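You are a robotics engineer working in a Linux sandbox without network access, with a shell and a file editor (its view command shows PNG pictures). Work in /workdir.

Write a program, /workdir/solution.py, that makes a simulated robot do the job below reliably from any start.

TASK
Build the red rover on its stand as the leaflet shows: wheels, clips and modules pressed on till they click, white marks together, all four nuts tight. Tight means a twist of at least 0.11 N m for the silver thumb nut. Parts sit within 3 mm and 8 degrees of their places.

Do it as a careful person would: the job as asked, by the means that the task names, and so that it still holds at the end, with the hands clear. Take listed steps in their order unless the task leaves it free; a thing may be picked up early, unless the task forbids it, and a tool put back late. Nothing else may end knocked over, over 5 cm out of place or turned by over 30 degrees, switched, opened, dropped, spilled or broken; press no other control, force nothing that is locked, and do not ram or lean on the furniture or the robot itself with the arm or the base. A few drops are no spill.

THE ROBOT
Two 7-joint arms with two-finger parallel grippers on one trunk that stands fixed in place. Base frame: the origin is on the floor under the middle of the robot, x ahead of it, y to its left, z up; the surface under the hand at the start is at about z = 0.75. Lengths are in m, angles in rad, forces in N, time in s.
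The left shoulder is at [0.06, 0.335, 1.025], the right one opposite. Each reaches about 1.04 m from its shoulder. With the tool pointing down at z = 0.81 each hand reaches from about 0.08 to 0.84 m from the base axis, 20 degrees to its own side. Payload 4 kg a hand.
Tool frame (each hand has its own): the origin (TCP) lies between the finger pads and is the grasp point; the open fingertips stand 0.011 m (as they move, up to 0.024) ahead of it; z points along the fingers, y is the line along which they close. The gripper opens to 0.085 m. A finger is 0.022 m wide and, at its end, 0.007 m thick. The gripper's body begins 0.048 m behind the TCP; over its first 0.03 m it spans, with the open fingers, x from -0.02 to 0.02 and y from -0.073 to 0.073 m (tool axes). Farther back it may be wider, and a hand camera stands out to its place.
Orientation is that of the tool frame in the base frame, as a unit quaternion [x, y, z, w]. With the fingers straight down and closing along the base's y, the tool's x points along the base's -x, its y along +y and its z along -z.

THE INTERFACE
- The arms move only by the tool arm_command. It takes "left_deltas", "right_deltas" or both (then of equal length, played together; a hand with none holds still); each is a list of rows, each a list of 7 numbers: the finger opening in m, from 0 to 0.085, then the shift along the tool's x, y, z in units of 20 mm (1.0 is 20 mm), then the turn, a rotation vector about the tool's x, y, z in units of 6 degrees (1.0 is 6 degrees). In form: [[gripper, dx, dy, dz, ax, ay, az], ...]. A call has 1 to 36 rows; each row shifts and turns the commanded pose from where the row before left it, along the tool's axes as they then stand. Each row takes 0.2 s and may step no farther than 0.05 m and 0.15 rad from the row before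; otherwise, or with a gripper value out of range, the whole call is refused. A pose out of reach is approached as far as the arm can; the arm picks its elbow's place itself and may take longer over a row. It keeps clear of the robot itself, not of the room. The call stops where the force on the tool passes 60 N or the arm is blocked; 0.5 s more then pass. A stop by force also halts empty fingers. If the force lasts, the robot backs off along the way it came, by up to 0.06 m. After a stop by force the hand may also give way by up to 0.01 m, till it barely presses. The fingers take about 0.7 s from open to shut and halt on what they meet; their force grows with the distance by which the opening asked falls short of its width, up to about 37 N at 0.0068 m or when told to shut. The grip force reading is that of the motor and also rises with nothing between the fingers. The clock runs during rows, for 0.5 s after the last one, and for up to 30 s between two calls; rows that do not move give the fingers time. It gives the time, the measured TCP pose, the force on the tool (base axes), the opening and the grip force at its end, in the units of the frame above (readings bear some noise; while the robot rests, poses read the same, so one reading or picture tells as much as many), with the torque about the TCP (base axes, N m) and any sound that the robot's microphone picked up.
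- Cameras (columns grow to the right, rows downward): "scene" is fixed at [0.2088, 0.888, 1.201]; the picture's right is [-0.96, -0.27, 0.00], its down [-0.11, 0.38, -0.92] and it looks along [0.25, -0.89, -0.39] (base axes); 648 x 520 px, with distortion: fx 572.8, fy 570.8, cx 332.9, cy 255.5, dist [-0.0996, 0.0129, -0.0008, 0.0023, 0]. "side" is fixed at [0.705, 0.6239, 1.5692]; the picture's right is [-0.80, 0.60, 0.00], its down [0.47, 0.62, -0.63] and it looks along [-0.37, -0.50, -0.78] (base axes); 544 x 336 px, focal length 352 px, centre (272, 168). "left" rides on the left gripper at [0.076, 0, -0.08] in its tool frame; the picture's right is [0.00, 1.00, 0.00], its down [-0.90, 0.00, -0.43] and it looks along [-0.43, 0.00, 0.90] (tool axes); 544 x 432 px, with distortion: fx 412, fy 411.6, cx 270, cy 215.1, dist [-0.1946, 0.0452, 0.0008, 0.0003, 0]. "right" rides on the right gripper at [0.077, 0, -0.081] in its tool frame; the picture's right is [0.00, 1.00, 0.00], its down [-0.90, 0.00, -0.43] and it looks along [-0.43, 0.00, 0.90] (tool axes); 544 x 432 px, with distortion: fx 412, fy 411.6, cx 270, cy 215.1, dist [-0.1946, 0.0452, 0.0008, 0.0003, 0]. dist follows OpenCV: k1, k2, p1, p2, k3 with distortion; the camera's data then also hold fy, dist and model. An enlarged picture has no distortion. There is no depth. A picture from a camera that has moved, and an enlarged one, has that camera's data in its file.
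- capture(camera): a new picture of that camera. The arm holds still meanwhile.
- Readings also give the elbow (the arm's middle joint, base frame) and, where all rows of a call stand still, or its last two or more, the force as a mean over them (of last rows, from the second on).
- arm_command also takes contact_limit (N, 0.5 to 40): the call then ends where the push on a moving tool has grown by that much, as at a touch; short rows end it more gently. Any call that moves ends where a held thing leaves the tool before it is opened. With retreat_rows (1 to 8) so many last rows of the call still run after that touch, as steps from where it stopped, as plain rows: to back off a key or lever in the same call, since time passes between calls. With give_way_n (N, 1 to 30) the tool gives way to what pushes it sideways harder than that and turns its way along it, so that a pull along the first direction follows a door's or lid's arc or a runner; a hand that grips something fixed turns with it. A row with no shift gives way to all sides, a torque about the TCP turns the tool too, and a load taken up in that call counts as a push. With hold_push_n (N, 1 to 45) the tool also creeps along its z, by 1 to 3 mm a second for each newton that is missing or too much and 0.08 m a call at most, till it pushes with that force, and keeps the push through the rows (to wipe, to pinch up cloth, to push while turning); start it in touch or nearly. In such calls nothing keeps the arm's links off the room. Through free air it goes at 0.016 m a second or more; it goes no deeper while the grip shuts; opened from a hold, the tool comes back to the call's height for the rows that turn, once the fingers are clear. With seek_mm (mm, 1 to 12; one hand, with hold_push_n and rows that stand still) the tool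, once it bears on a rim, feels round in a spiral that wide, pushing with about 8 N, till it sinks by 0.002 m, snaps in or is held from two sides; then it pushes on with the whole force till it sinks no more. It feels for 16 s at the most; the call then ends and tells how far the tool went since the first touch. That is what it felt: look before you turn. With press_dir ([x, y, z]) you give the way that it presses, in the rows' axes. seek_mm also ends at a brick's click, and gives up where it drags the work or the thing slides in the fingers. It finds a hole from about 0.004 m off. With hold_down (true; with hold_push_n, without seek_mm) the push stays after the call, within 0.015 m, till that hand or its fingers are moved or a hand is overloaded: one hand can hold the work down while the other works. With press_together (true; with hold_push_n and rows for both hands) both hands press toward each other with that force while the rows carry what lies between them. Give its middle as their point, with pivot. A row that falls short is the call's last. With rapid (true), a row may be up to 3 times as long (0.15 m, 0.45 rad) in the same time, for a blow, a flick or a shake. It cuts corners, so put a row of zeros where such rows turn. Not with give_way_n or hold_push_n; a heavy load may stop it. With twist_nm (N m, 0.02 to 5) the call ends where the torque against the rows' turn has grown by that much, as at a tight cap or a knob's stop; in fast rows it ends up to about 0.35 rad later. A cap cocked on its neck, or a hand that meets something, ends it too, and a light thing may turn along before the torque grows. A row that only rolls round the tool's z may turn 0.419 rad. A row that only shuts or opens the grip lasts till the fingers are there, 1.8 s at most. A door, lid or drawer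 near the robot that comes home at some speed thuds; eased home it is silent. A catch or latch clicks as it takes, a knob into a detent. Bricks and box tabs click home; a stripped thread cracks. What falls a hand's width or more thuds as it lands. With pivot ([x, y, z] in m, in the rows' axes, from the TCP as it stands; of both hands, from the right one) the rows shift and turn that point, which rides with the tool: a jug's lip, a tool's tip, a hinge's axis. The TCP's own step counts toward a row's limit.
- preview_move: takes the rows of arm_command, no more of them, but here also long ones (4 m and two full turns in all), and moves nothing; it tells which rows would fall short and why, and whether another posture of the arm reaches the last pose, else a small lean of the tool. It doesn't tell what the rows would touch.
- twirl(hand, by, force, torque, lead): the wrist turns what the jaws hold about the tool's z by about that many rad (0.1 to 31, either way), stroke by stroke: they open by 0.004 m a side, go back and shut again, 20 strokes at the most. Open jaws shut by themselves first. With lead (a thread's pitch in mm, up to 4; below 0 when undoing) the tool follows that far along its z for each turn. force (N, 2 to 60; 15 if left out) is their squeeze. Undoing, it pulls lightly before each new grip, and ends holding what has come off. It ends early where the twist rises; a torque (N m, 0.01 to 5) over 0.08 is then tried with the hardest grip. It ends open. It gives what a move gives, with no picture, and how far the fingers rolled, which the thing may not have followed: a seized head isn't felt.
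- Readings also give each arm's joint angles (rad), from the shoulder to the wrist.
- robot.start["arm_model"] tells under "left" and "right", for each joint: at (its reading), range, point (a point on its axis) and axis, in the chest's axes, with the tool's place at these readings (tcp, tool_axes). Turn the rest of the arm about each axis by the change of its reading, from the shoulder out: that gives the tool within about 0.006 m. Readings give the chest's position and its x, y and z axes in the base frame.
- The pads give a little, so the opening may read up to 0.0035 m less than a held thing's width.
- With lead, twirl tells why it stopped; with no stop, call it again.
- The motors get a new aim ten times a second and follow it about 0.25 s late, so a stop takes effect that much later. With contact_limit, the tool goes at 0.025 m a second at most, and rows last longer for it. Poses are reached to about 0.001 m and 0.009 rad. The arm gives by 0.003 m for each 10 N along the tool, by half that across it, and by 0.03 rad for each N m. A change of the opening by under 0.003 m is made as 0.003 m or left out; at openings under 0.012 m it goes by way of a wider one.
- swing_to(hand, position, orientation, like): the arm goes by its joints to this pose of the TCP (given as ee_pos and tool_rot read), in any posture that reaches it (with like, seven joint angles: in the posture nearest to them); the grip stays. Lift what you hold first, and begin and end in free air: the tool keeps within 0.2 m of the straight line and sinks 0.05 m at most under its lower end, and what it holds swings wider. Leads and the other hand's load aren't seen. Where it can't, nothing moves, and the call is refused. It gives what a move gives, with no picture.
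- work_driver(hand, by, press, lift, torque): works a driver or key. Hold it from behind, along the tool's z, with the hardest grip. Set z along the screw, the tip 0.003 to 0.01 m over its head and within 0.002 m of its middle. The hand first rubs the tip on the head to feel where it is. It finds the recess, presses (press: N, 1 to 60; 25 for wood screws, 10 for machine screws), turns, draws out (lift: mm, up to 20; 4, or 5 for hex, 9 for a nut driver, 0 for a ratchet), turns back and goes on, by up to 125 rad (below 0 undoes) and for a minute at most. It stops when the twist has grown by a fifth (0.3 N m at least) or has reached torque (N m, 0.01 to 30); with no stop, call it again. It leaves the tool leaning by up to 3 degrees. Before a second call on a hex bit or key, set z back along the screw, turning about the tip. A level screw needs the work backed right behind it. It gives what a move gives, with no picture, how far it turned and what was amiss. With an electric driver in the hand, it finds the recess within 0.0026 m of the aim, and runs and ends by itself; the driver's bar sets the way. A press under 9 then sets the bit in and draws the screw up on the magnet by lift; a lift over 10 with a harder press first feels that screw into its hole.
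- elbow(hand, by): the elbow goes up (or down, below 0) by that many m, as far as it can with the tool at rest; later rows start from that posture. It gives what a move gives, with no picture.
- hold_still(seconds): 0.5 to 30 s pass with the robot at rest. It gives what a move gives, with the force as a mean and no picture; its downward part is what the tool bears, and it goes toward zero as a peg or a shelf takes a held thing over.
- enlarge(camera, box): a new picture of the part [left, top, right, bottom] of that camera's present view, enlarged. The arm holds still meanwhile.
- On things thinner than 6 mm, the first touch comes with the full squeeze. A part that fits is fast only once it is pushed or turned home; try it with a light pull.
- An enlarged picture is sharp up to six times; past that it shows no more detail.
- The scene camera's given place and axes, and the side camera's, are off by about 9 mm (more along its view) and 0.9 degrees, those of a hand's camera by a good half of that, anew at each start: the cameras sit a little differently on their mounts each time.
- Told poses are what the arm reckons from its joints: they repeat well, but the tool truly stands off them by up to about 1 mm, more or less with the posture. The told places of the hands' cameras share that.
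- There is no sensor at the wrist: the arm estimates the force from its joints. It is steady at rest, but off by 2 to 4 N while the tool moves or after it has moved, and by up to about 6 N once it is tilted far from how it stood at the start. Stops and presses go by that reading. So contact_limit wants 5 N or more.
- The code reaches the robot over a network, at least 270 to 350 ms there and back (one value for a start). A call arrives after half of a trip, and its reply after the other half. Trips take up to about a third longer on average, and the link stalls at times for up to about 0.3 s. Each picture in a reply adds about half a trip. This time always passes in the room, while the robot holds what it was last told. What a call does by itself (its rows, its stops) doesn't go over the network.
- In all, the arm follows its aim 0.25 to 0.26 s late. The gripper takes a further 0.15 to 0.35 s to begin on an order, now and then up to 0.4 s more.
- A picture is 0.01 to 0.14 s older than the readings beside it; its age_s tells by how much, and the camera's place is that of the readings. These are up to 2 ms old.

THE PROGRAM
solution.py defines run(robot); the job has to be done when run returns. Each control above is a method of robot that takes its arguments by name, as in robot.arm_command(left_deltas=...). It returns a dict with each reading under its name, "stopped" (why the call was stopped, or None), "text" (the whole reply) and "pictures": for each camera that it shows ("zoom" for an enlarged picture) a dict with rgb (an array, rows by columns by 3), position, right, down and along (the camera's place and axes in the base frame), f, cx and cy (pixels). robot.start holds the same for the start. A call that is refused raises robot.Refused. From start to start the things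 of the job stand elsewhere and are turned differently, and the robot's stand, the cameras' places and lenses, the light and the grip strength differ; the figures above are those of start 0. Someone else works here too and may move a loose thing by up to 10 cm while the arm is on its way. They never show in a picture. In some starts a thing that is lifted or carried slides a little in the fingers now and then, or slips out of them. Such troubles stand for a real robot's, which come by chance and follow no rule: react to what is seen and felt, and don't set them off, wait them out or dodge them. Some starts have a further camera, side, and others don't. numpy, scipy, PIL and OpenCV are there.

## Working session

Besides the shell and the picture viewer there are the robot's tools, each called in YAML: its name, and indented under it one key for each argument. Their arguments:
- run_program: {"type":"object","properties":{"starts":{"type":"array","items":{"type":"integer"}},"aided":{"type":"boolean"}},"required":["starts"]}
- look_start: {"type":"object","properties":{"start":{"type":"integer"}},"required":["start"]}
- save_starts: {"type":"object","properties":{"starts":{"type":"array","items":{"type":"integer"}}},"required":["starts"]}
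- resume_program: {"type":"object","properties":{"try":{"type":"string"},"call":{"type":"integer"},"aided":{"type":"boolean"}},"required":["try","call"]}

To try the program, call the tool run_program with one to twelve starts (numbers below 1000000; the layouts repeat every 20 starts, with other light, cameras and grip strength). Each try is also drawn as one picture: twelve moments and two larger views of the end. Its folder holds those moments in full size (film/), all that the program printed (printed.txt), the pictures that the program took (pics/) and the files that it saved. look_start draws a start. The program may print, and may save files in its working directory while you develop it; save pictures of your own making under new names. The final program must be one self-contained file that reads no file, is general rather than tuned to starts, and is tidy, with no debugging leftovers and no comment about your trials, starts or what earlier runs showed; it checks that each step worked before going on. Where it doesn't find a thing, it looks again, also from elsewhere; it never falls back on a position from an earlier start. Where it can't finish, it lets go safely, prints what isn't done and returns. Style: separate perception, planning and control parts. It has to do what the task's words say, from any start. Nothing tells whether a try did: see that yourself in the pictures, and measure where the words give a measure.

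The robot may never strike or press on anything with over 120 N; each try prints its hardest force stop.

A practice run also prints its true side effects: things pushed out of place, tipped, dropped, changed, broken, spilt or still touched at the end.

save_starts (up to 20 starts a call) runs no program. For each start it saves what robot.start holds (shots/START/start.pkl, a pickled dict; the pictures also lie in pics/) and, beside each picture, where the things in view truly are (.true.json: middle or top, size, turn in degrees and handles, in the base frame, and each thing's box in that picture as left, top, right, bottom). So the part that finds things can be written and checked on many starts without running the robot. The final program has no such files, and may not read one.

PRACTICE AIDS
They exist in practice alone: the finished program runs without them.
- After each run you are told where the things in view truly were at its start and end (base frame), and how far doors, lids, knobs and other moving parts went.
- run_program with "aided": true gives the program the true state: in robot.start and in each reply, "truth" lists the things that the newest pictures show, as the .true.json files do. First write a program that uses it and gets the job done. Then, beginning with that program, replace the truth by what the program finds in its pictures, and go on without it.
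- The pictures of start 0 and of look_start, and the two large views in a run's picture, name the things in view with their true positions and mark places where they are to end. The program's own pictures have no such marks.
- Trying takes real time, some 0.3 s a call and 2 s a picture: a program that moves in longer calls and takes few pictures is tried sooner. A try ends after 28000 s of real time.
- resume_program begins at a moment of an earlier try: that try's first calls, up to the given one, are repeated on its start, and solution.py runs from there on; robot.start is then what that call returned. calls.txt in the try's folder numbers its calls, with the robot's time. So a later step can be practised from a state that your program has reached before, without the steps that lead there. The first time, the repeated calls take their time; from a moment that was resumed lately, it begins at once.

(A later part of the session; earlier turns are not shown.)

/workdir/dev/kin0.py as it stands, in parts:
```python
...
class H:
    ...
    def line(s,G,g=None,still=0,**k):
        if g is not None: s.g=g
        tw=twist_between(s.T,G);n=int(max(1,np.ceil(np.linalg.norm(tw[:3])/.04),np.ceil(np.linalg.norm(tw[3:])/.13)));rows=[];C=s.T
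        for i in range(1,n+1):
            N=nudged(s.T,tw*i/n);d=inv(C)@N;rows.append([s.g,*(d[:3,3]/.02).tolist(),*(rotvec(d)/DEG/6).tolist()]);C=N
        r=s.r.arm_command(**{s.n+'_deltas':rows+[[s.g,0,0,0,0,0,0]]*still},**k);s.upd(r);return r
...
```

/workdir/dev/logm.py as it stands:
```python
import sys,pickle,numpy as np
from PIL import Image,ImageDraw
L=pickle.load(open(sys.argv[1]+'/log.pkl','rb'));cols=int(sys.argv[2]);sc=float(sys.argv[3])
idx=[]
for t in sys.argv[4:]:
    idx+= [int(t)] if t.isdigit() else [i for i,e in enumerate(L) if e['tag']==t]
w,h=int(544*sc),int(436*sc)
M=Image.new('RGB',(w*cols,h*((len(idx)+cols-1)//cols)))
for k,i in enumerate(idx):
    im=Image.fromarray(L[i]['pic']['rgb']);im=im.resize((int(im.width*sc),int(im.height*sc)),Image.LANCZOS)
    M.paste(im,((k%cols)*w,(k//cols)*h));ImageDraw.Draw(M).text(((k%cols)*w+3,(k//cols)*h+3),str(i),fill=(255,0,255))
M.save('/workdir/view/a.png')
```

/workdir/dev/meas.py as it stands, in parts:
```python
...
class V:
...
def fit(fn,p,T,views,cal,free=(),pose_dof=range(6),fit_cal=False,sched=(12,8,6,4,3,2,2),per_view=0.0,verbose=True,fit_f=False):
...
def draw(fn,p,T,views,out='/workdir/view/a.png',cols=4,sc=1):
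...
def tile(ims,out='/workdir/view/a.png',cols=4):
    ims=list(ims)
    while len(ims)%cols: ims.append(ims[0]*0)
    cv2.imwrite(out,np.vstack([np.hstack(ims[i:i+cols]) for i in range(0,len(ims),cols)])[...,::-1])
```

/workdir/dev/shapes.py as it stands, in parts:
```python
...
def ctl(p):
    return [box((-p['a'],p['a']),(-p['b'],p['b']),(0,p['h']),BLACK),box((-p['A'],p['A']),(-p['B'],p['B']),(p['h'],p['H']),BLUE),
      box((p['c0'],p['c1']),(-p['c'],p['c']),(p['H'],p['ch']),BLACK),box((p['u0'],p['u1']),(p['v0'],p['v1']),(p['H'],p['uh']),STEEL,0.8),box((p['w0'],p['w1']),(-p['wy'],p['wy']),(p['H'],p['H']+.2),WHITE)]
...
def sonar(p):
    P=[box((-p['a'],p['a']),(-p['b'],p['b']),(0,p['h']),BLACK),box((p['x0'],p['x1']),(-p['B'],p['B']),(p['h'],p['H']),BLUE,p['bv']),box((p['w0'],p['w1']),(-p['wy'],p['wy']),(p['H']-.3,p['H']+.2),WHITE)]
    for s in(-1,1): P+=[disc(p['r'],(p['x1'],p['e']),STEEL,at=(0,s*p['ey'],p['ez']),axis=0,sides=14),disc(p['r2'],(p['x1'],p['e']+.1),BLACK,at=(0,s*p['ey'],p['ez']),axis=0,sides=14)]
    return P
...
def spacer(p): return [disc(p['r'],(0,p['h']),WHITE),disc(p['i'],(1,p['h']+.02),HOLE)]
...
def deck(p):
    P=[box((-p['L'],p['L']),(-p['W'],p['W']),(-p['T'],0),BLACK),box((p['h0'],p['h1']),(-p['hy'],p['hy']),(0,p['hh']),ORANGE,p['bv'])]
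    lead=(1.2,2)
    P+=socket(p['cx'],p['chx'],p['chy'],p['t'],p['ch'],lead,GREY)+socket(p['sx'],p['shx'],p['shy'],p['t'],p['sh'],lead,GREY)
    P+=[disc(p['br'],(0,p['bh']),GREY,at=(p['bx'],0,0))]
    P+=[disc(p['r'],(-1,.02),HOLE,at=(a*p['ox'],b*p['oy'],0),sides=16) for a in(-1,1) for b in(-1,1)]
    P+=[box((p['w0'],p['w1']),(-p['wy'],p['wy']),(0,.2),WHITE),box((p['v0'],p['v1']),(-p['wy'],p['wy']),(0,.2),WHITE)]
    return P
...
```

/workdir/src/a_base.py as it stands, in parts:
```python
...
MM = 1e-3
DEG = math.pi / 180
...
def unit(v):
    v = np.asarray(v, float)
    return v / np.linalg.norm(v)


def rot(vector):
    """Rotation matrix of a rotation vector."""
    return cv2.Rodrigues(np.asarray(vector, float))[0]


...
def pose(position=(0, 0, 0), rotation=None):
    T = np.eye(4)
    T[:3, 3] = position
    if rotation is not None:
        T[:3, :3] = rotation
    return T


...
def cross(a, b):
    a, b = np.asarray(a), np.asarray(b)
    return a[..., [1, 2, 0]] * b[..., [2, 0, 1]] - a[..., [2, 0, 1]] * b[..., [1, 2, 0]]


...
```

View /workdir/view/a.png

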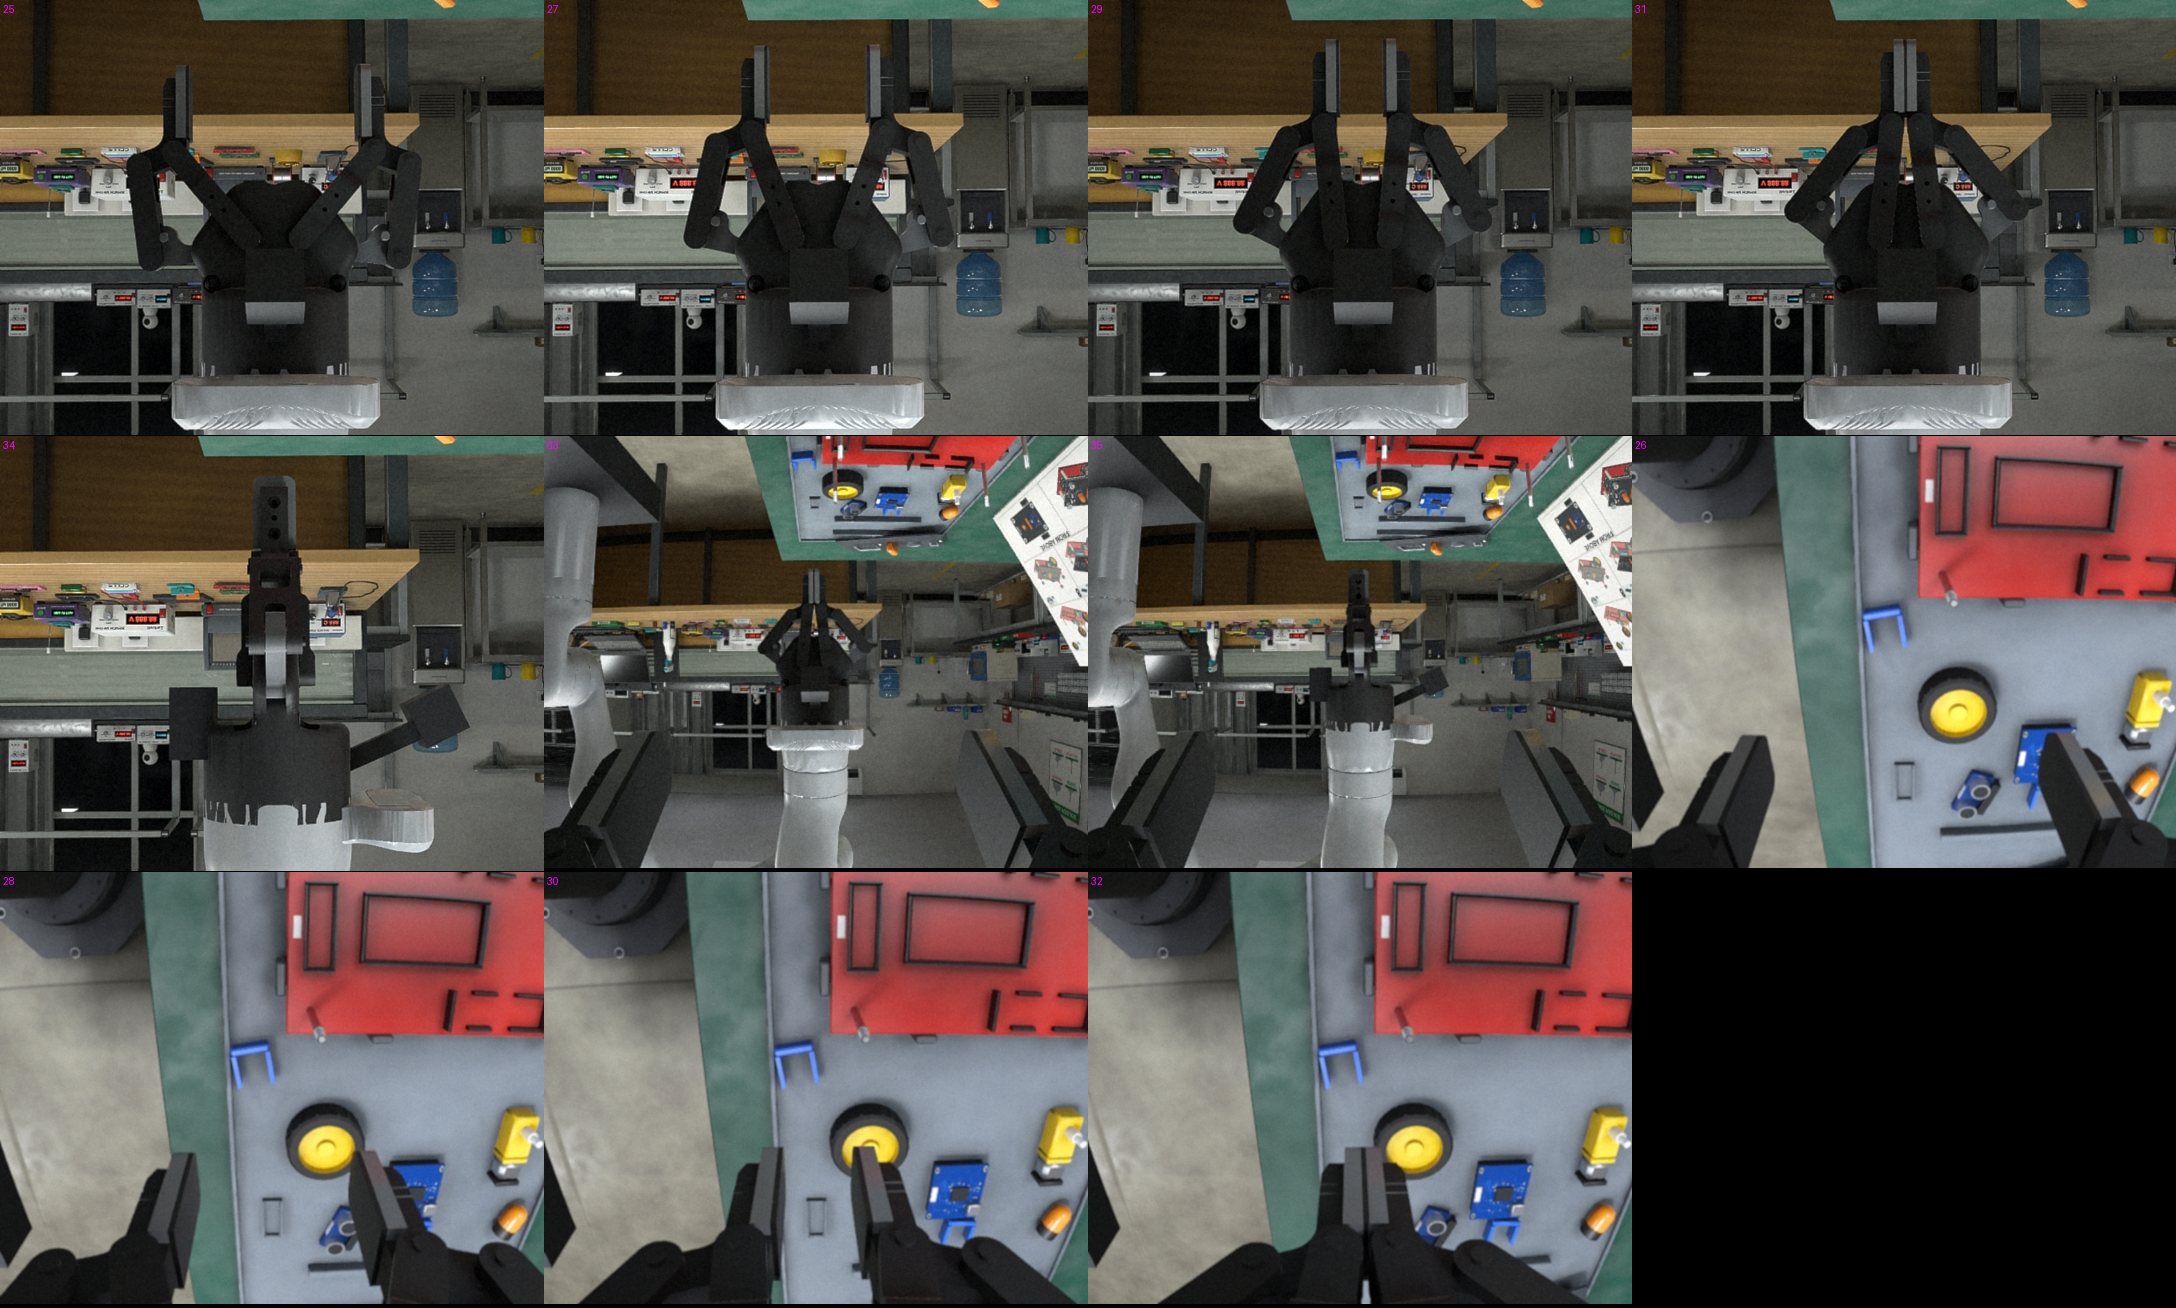

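```bash
cd /workdir
cd dev; export OMP_NUM_THREADS=1 OPENBLAS_NUM_THREADS=1; cat > m3.py <<'E'
from meas import *
L=pickle.load(open('/workdir/runs/006_start5/log.pkl','rb'))
p,T,_=pickle.load(open('/workdir/dev/ch2.pkl','rb'))
cal={'right':np.zeros(7),'left':np.zeros(7)}
for h in cal:
    vs=[V(e) for e in L if e['tag']=='chassis' and e['hand']==h]
    T=pose([0.56,-0.13,0.781],rot([0,0,np.pi]))
    _,T=fit(chassis,p,T,vs,cal,fit_cal=True,pose_dof=(0,1,2,5),sched=(20,20,14,14,10,8,6,4,3,2,2,2),per_view=.2);print(h,cal[h].round(4))
pickle.dump(cal,open('/workdir/dev/cal5.pkl','wb'))
print([(i,e['tag']) for i,e in enumerate(L) if e['tag'] not in('chassis','grip','own','arm')])
E
python3 m3.py; cd ..; python3 dev/logm.py runs/006_start5 4 0.9 sonar ctl deck battery line spacer nut
```

```text
chassis pos [ 0.5605 -0.1292  0.7812] rv [   0.     -0.   -179.95] rms [0.45 0.51 0.45 0.48 0.44]
{}
right [-0.0034 -0.002  -0.0102  0.0042  0.0146  0.0067 -0.    ]
chassis pos [ 0.5597 -0.1305  0.7811] rv [  0.    -0.   179.89] rms [0.44 0.42 0.39 0.45 0.45]
{}
left [ 0.0011  0.0006  0.0002  0.0079 -0.0048  0.0086 -0.    ]
[(5, 'deck'), (6, 'sonar'), (7, 'deck'), (8, 'ctl'), (9, 'sonar'), (10, 'ctl'), (16, 'battery'), (17, 'line'), (18, 'spacer'), (19, 'nut'), (20, 'battery'), (21, 'line'), (22, 'spacer'), (23, 'nut'), (24, 'spacer')]
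```

View /workdir/view/a.png

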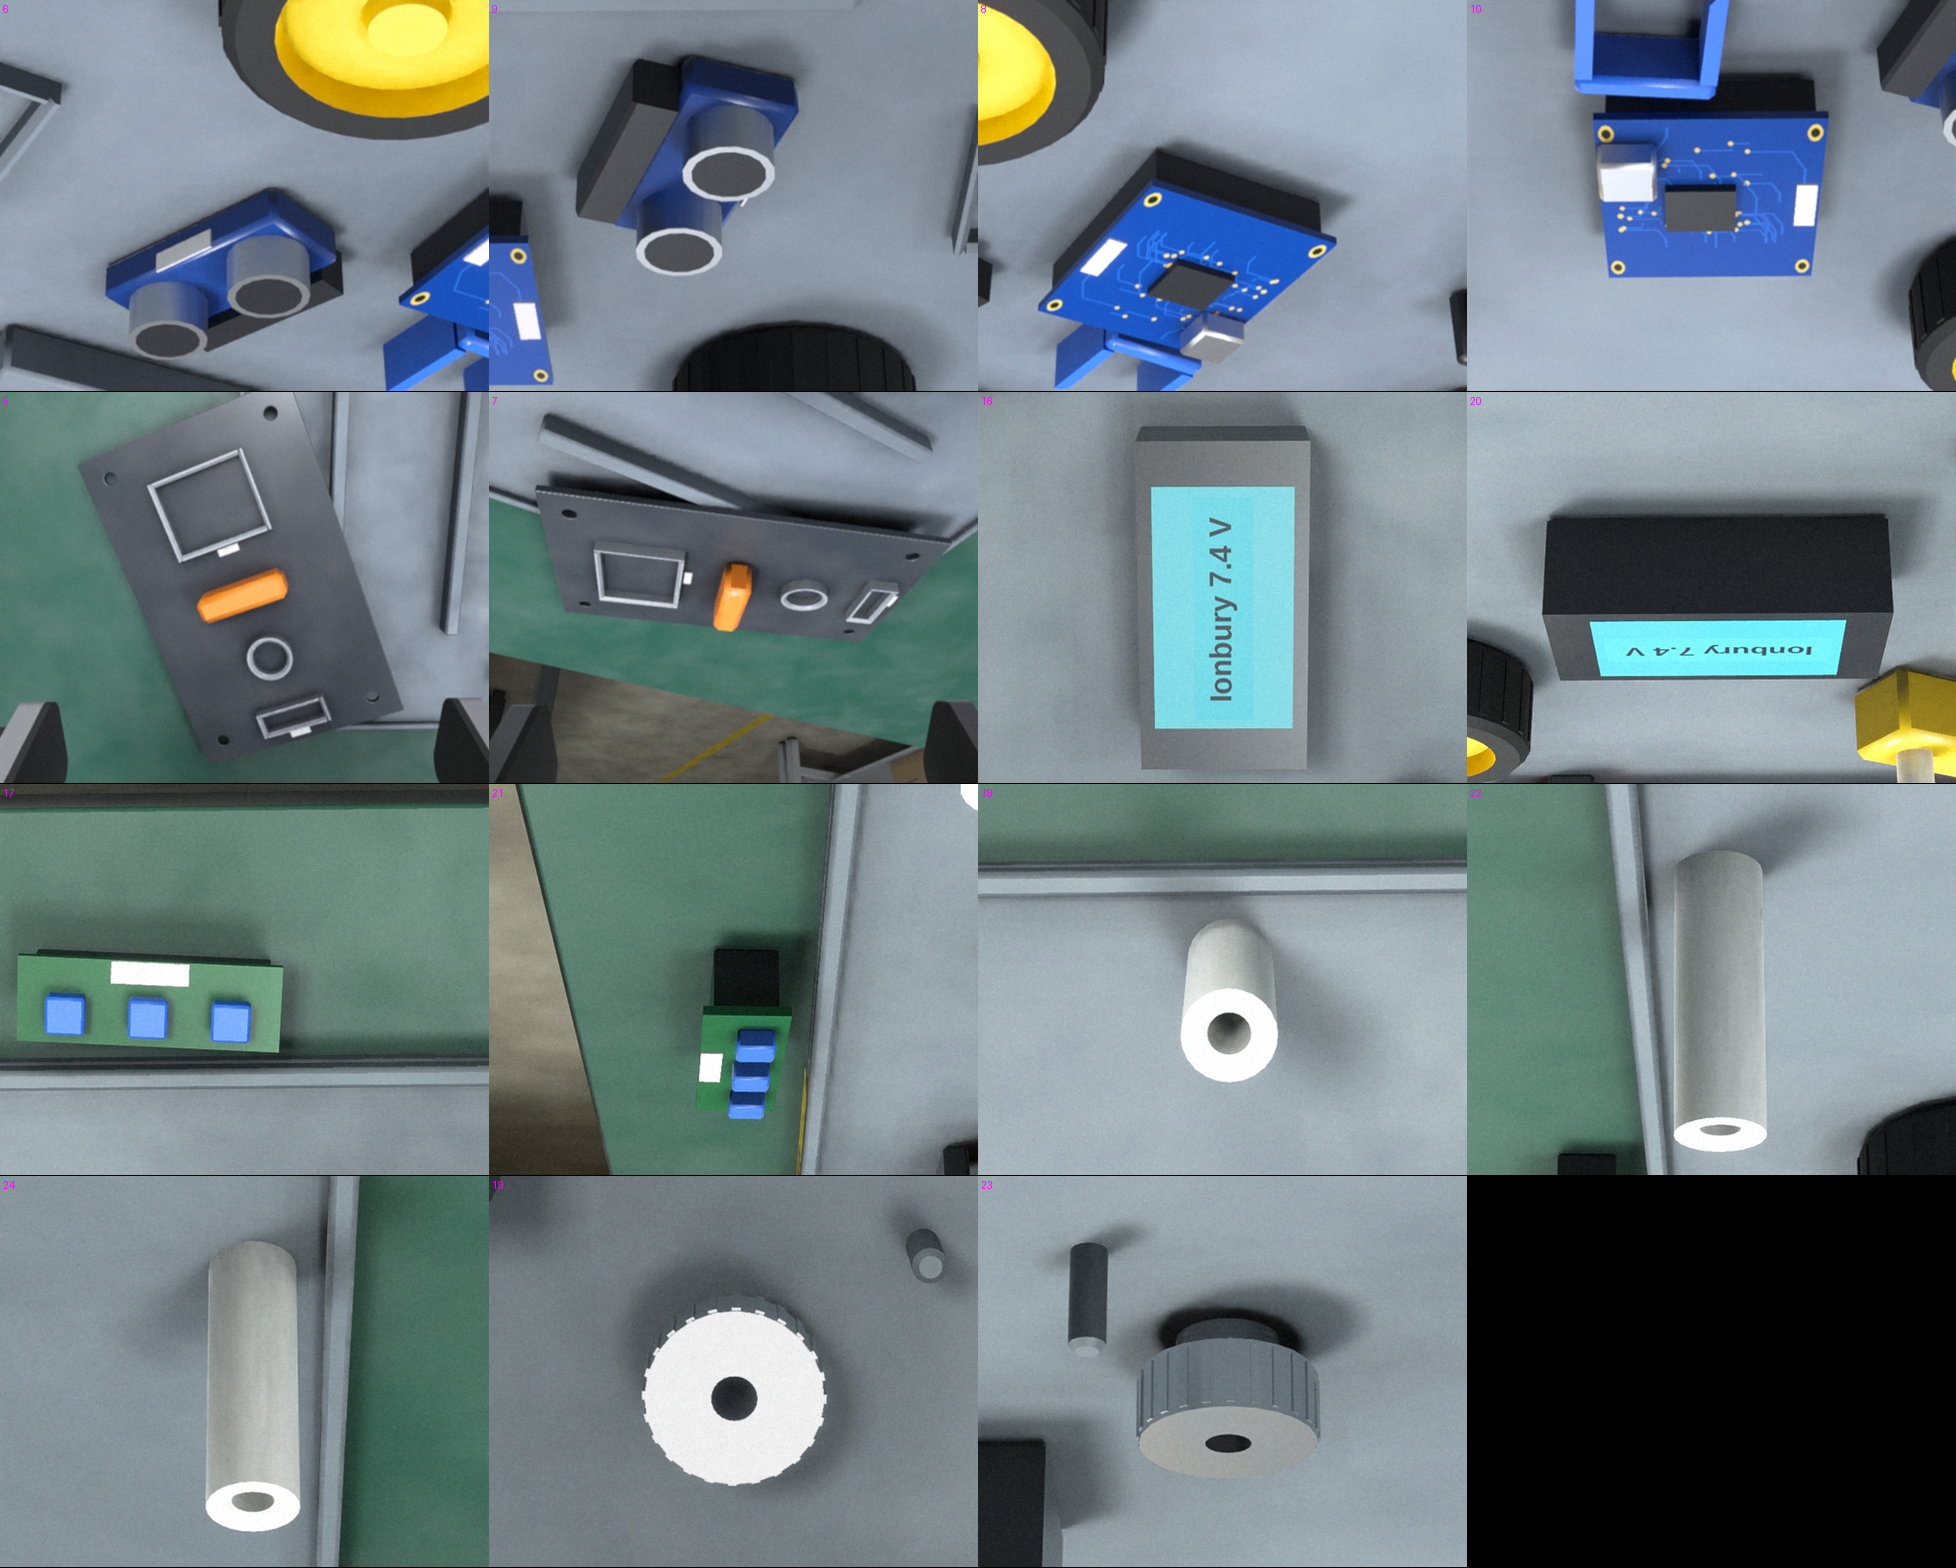

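```bash
cd /workdir/dev; export OMP_NUM_THREADS=1 OPENBLAS_NUM_THREADS=1; cat > m4.py <<'E'
from meas import *
L=pickle.load(open('/workdir/runs/006_start5/log.pkl','rb'));cal=pickle.load(open('cal5.pkl','rb'))
L1=pickle.load(open('/workdir/runs/005_start1/log.pkl','rb'));cal1=pickle.load(open('ch2.pkl','rb'))[2]
def centre(v,uv,z,cal=cal):
    v.T=v.told@pose(cal[v.hand][:3],rot(cal[v.hand][3:6]));r=v.T[:3,:3]@np.r_[(np.array(uv)/.9-v.c)/v.f,1];o=v.T[:3,3];return o+r*(z-o[2])/r[2]
ims=[];S=(16,16,12,12,10,8,8,6,6,4,4,3,3,2,2)
spacer.p['i']=3;line.p.update(H=12,h=10.4,ch=15.5,b=22);ctl.p.update(a=20,b=25,h=10.4,A=22,B=27.5,H=12,c0=-9,c1=5,c=7,ch=14,u0=-21.5,u1=-10.5,v0=9,v1=21,uh=18,w0=17.1,w1=21.3,wy=7)
for fn,tag,uv,zt,z0,yaw,dof in [(battery,'battery',(245,215),.777,.7552,180,(0,1,5)),(line,'line',(150,219),.762,.7502,177,(0,1,5)),(spacer,'spacer',(251,250),.797,.7552,0,(0,1)),(nut,'nut',(245,221),.769,.7552,0,(0,1)),(ctl,'ctl',(212,272),.767,.7552,178,(0,1,5))]:
    vs=[V(e) for e in L if e['tag']==tag];c=centre(vs[0],uv,zt);c[2]=z0;T=pose(c,rot([0,0,yaw*DEG]))
    p,T=fit(fn,fn.p,T,vs,cal,pose_dof=dof,sched=(20,14,10,6),verbose=False)
    p,T=fit(fn,p,T,vs,cal,pose_dof=dof,free=list(p),sched=S,per_view=.15)
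    ims+=draw(fn,p,T,vs,None)[1:2]
def init(fn,v,pts,uvs,cal):
    centre(v,(0,0),0,cal);K=np.array([[v.f[0],0,v.c[0]],[0,v.f[1],v.c[1]],[0,0,1]])
    ok,r,t=cv2.solvePnP(np.array(pts,float)*MM,np.array(uvs,float),K,None,flags=cv2.SOLVEPNP_SQPNP);return v.T@pose(t.ravel(),rot(r.ravel()))
vs=[V(e) for e in L if e['tag']=='sonar']
sonar.p.update(a=6,b=20,h=7.5,H=29,B=22.5,r=8,r2=6.5,ey=13,ez=19,bv=1.2)
a,b=centre(vs[1],(240,174),.772),centre(vs[1],(190,250),.772);y=unit(a-b);R=np.c_[Z,y,cross(Z,y)]
if (R[:,2]@(centre(vs[1],(240,174),.772)-centre(vs[1],(140,140),.765)))<0: R=R*[1,-1,-1]
T=pose((a+b)/2-R@[.013,0,.019],R)
p,T=fit(sonar,sonar.p,T,vs,cal,sched=(16,12,10,6,4),verbose=False);p,T=fit(sonar,p,T,vs,cal,free=[k for k in p if k not in('x1','H')],sched=S,per_view=.15);print(T[:3,:3].round(3));ims+=draw(sonar,p,T,vs,None)
vs=[V(e) for e in L1 if e['tag']=='deck'];vs=[vs[0],vs[2],vs[3]];k=2176/1928
T=init(deck,vs[0],[(86,48,0),(86,-48,0),(-86,48,0),(-86,-48,0)],np.array([(128,305),(96,163),(392,248),(355,96)])*k,cal1)
if T[2,2]<0: T=init(deck,vs[0],[(86,-48,0),(86,48,0),(-86,-48,0),(-86,48,0)],np.array([(128,305),(96,163),(392,248),(355,96)])*k,cal1)
deck.p.update(oy=48,chx=20.4,chy=25.4,shx=6.4,shy=20.4,cx=-54,sx=84)
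p,T=fit(deck,deck.p,T,vs,cal1,sched=(12,10,6,4),verbose=False);p,T=fit(deck,p,T,vs,cal1,free=[k for k in p if k not in('L',)],sched=(10,8,8,6,6,4,4,3,3,2,2,2),per_view=.3);ims+=draw(deck,p,T,vs,None)[:2]
tile(ims,cols=3)
E
python3 m4.py
```

```text
battery pos [0.5653 0.0848 0.7552] rv [ -0.     0.   179.92] rms [0.16 0.73]
{'a': 34.14, 'b': 17.11, 'h': 21.31, 'A': 25.14, 'B': 14.13}
line pos [ 0.4061 -0.0175  0.7502] rv [  0.    -0.   176.58] rms [0.42 0.62]
{'a': 6.25, 'b': 18.92, 'h': 13.53, 'A': 8.08, 'B': 24.24, 'H': 13.1, 'w0': 3.59, 'w1': 7.9, 'wy': 7.15, 'cx': -2.18, 'c': 3.67, 'cy': 15.21, 'ch': 16.79}
spacer pos [0.4349 0.1339 0.7552] rv [0. 0. 0.] rms [0.38 0.31 0.31]
{'r': 6.57, 'h': 42.74, 'i': 2.92}
nut pos [0.6242 0.1306 0.7552] rv [ 0. -0. -0.] rms [0.44 0.34]
{'r0': 5.58, 'h0': 5.57, 'r': 11.07, 'h': 14.65, 'i': 2.84}
ctl pos [ 0.5652 -0.3294  0.7552] rv [  -0.     -0.   -179.94] rms [0.31 0.32]
{'a': 19.21, 'b': 23.63, 'h': 12.8, 'A': 22.07, 'B': 27.62, 'H': 12.82, 'c0': -9.1, 'c1': 4.98, 'c': 6.92, 'ch': 14.77, 'u0': -21.58, 'u1': -10.49, 'v0': 8.93, 'v1': 20.99, 'uh': 18.9, 'w0': 17.13, 'w1': 21.24, 'wy': 6.48}
sonar pos [ 0.528  -0.3791  0.7596] rv [-15.96 -88.93 -16.  ] rms [0.42 0.5 ]
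{'a': 5.57, 'b': 17.76, 'h': 7.97, 'x0': -4.86, 'B': 22.71, 'bv': 1.18, 'w0': -0.34, 'w1': 3.33, 'wy': 7.16, 'r': 8.16, 'r2': 6.59, 'e': 12.92, 'ey': 13.0, 'ez': 18.87}
[[ 0.     0.348 -0.937]
 [-0.     0.937  0.348]
 [ 1.     0.     0.001]]
deck pos [ 0.4207 -0.4137  0.7691] rv [  6.58   5.19 -77.12] rms [0.39 0.36 0.41]
{'W': 62.97, 'T': -0.02, 'h0': -7.25, 'h1': 7.06, 'hy': 25.08, 'hh': 20.38, 'bv': 2.95, 'cx': -52.26, 'chx': 21.9, 'chy': 26.79, 't': 1.17, 'ch': 6.43, 'sx': 82.99, 'shx': 6.05, 'shy': 19.51, 'sh': 6.32, 'br': 13.28, 'bh': 6.43, 'bx': 42.14, 'r': 3.67, 'ox': 86.16, 'oy': 48.15, 'w0': 92.2, 'w1': 96.58, 'wy': 6.15, 'v0': -27.69, 'v1': -23.41}
```

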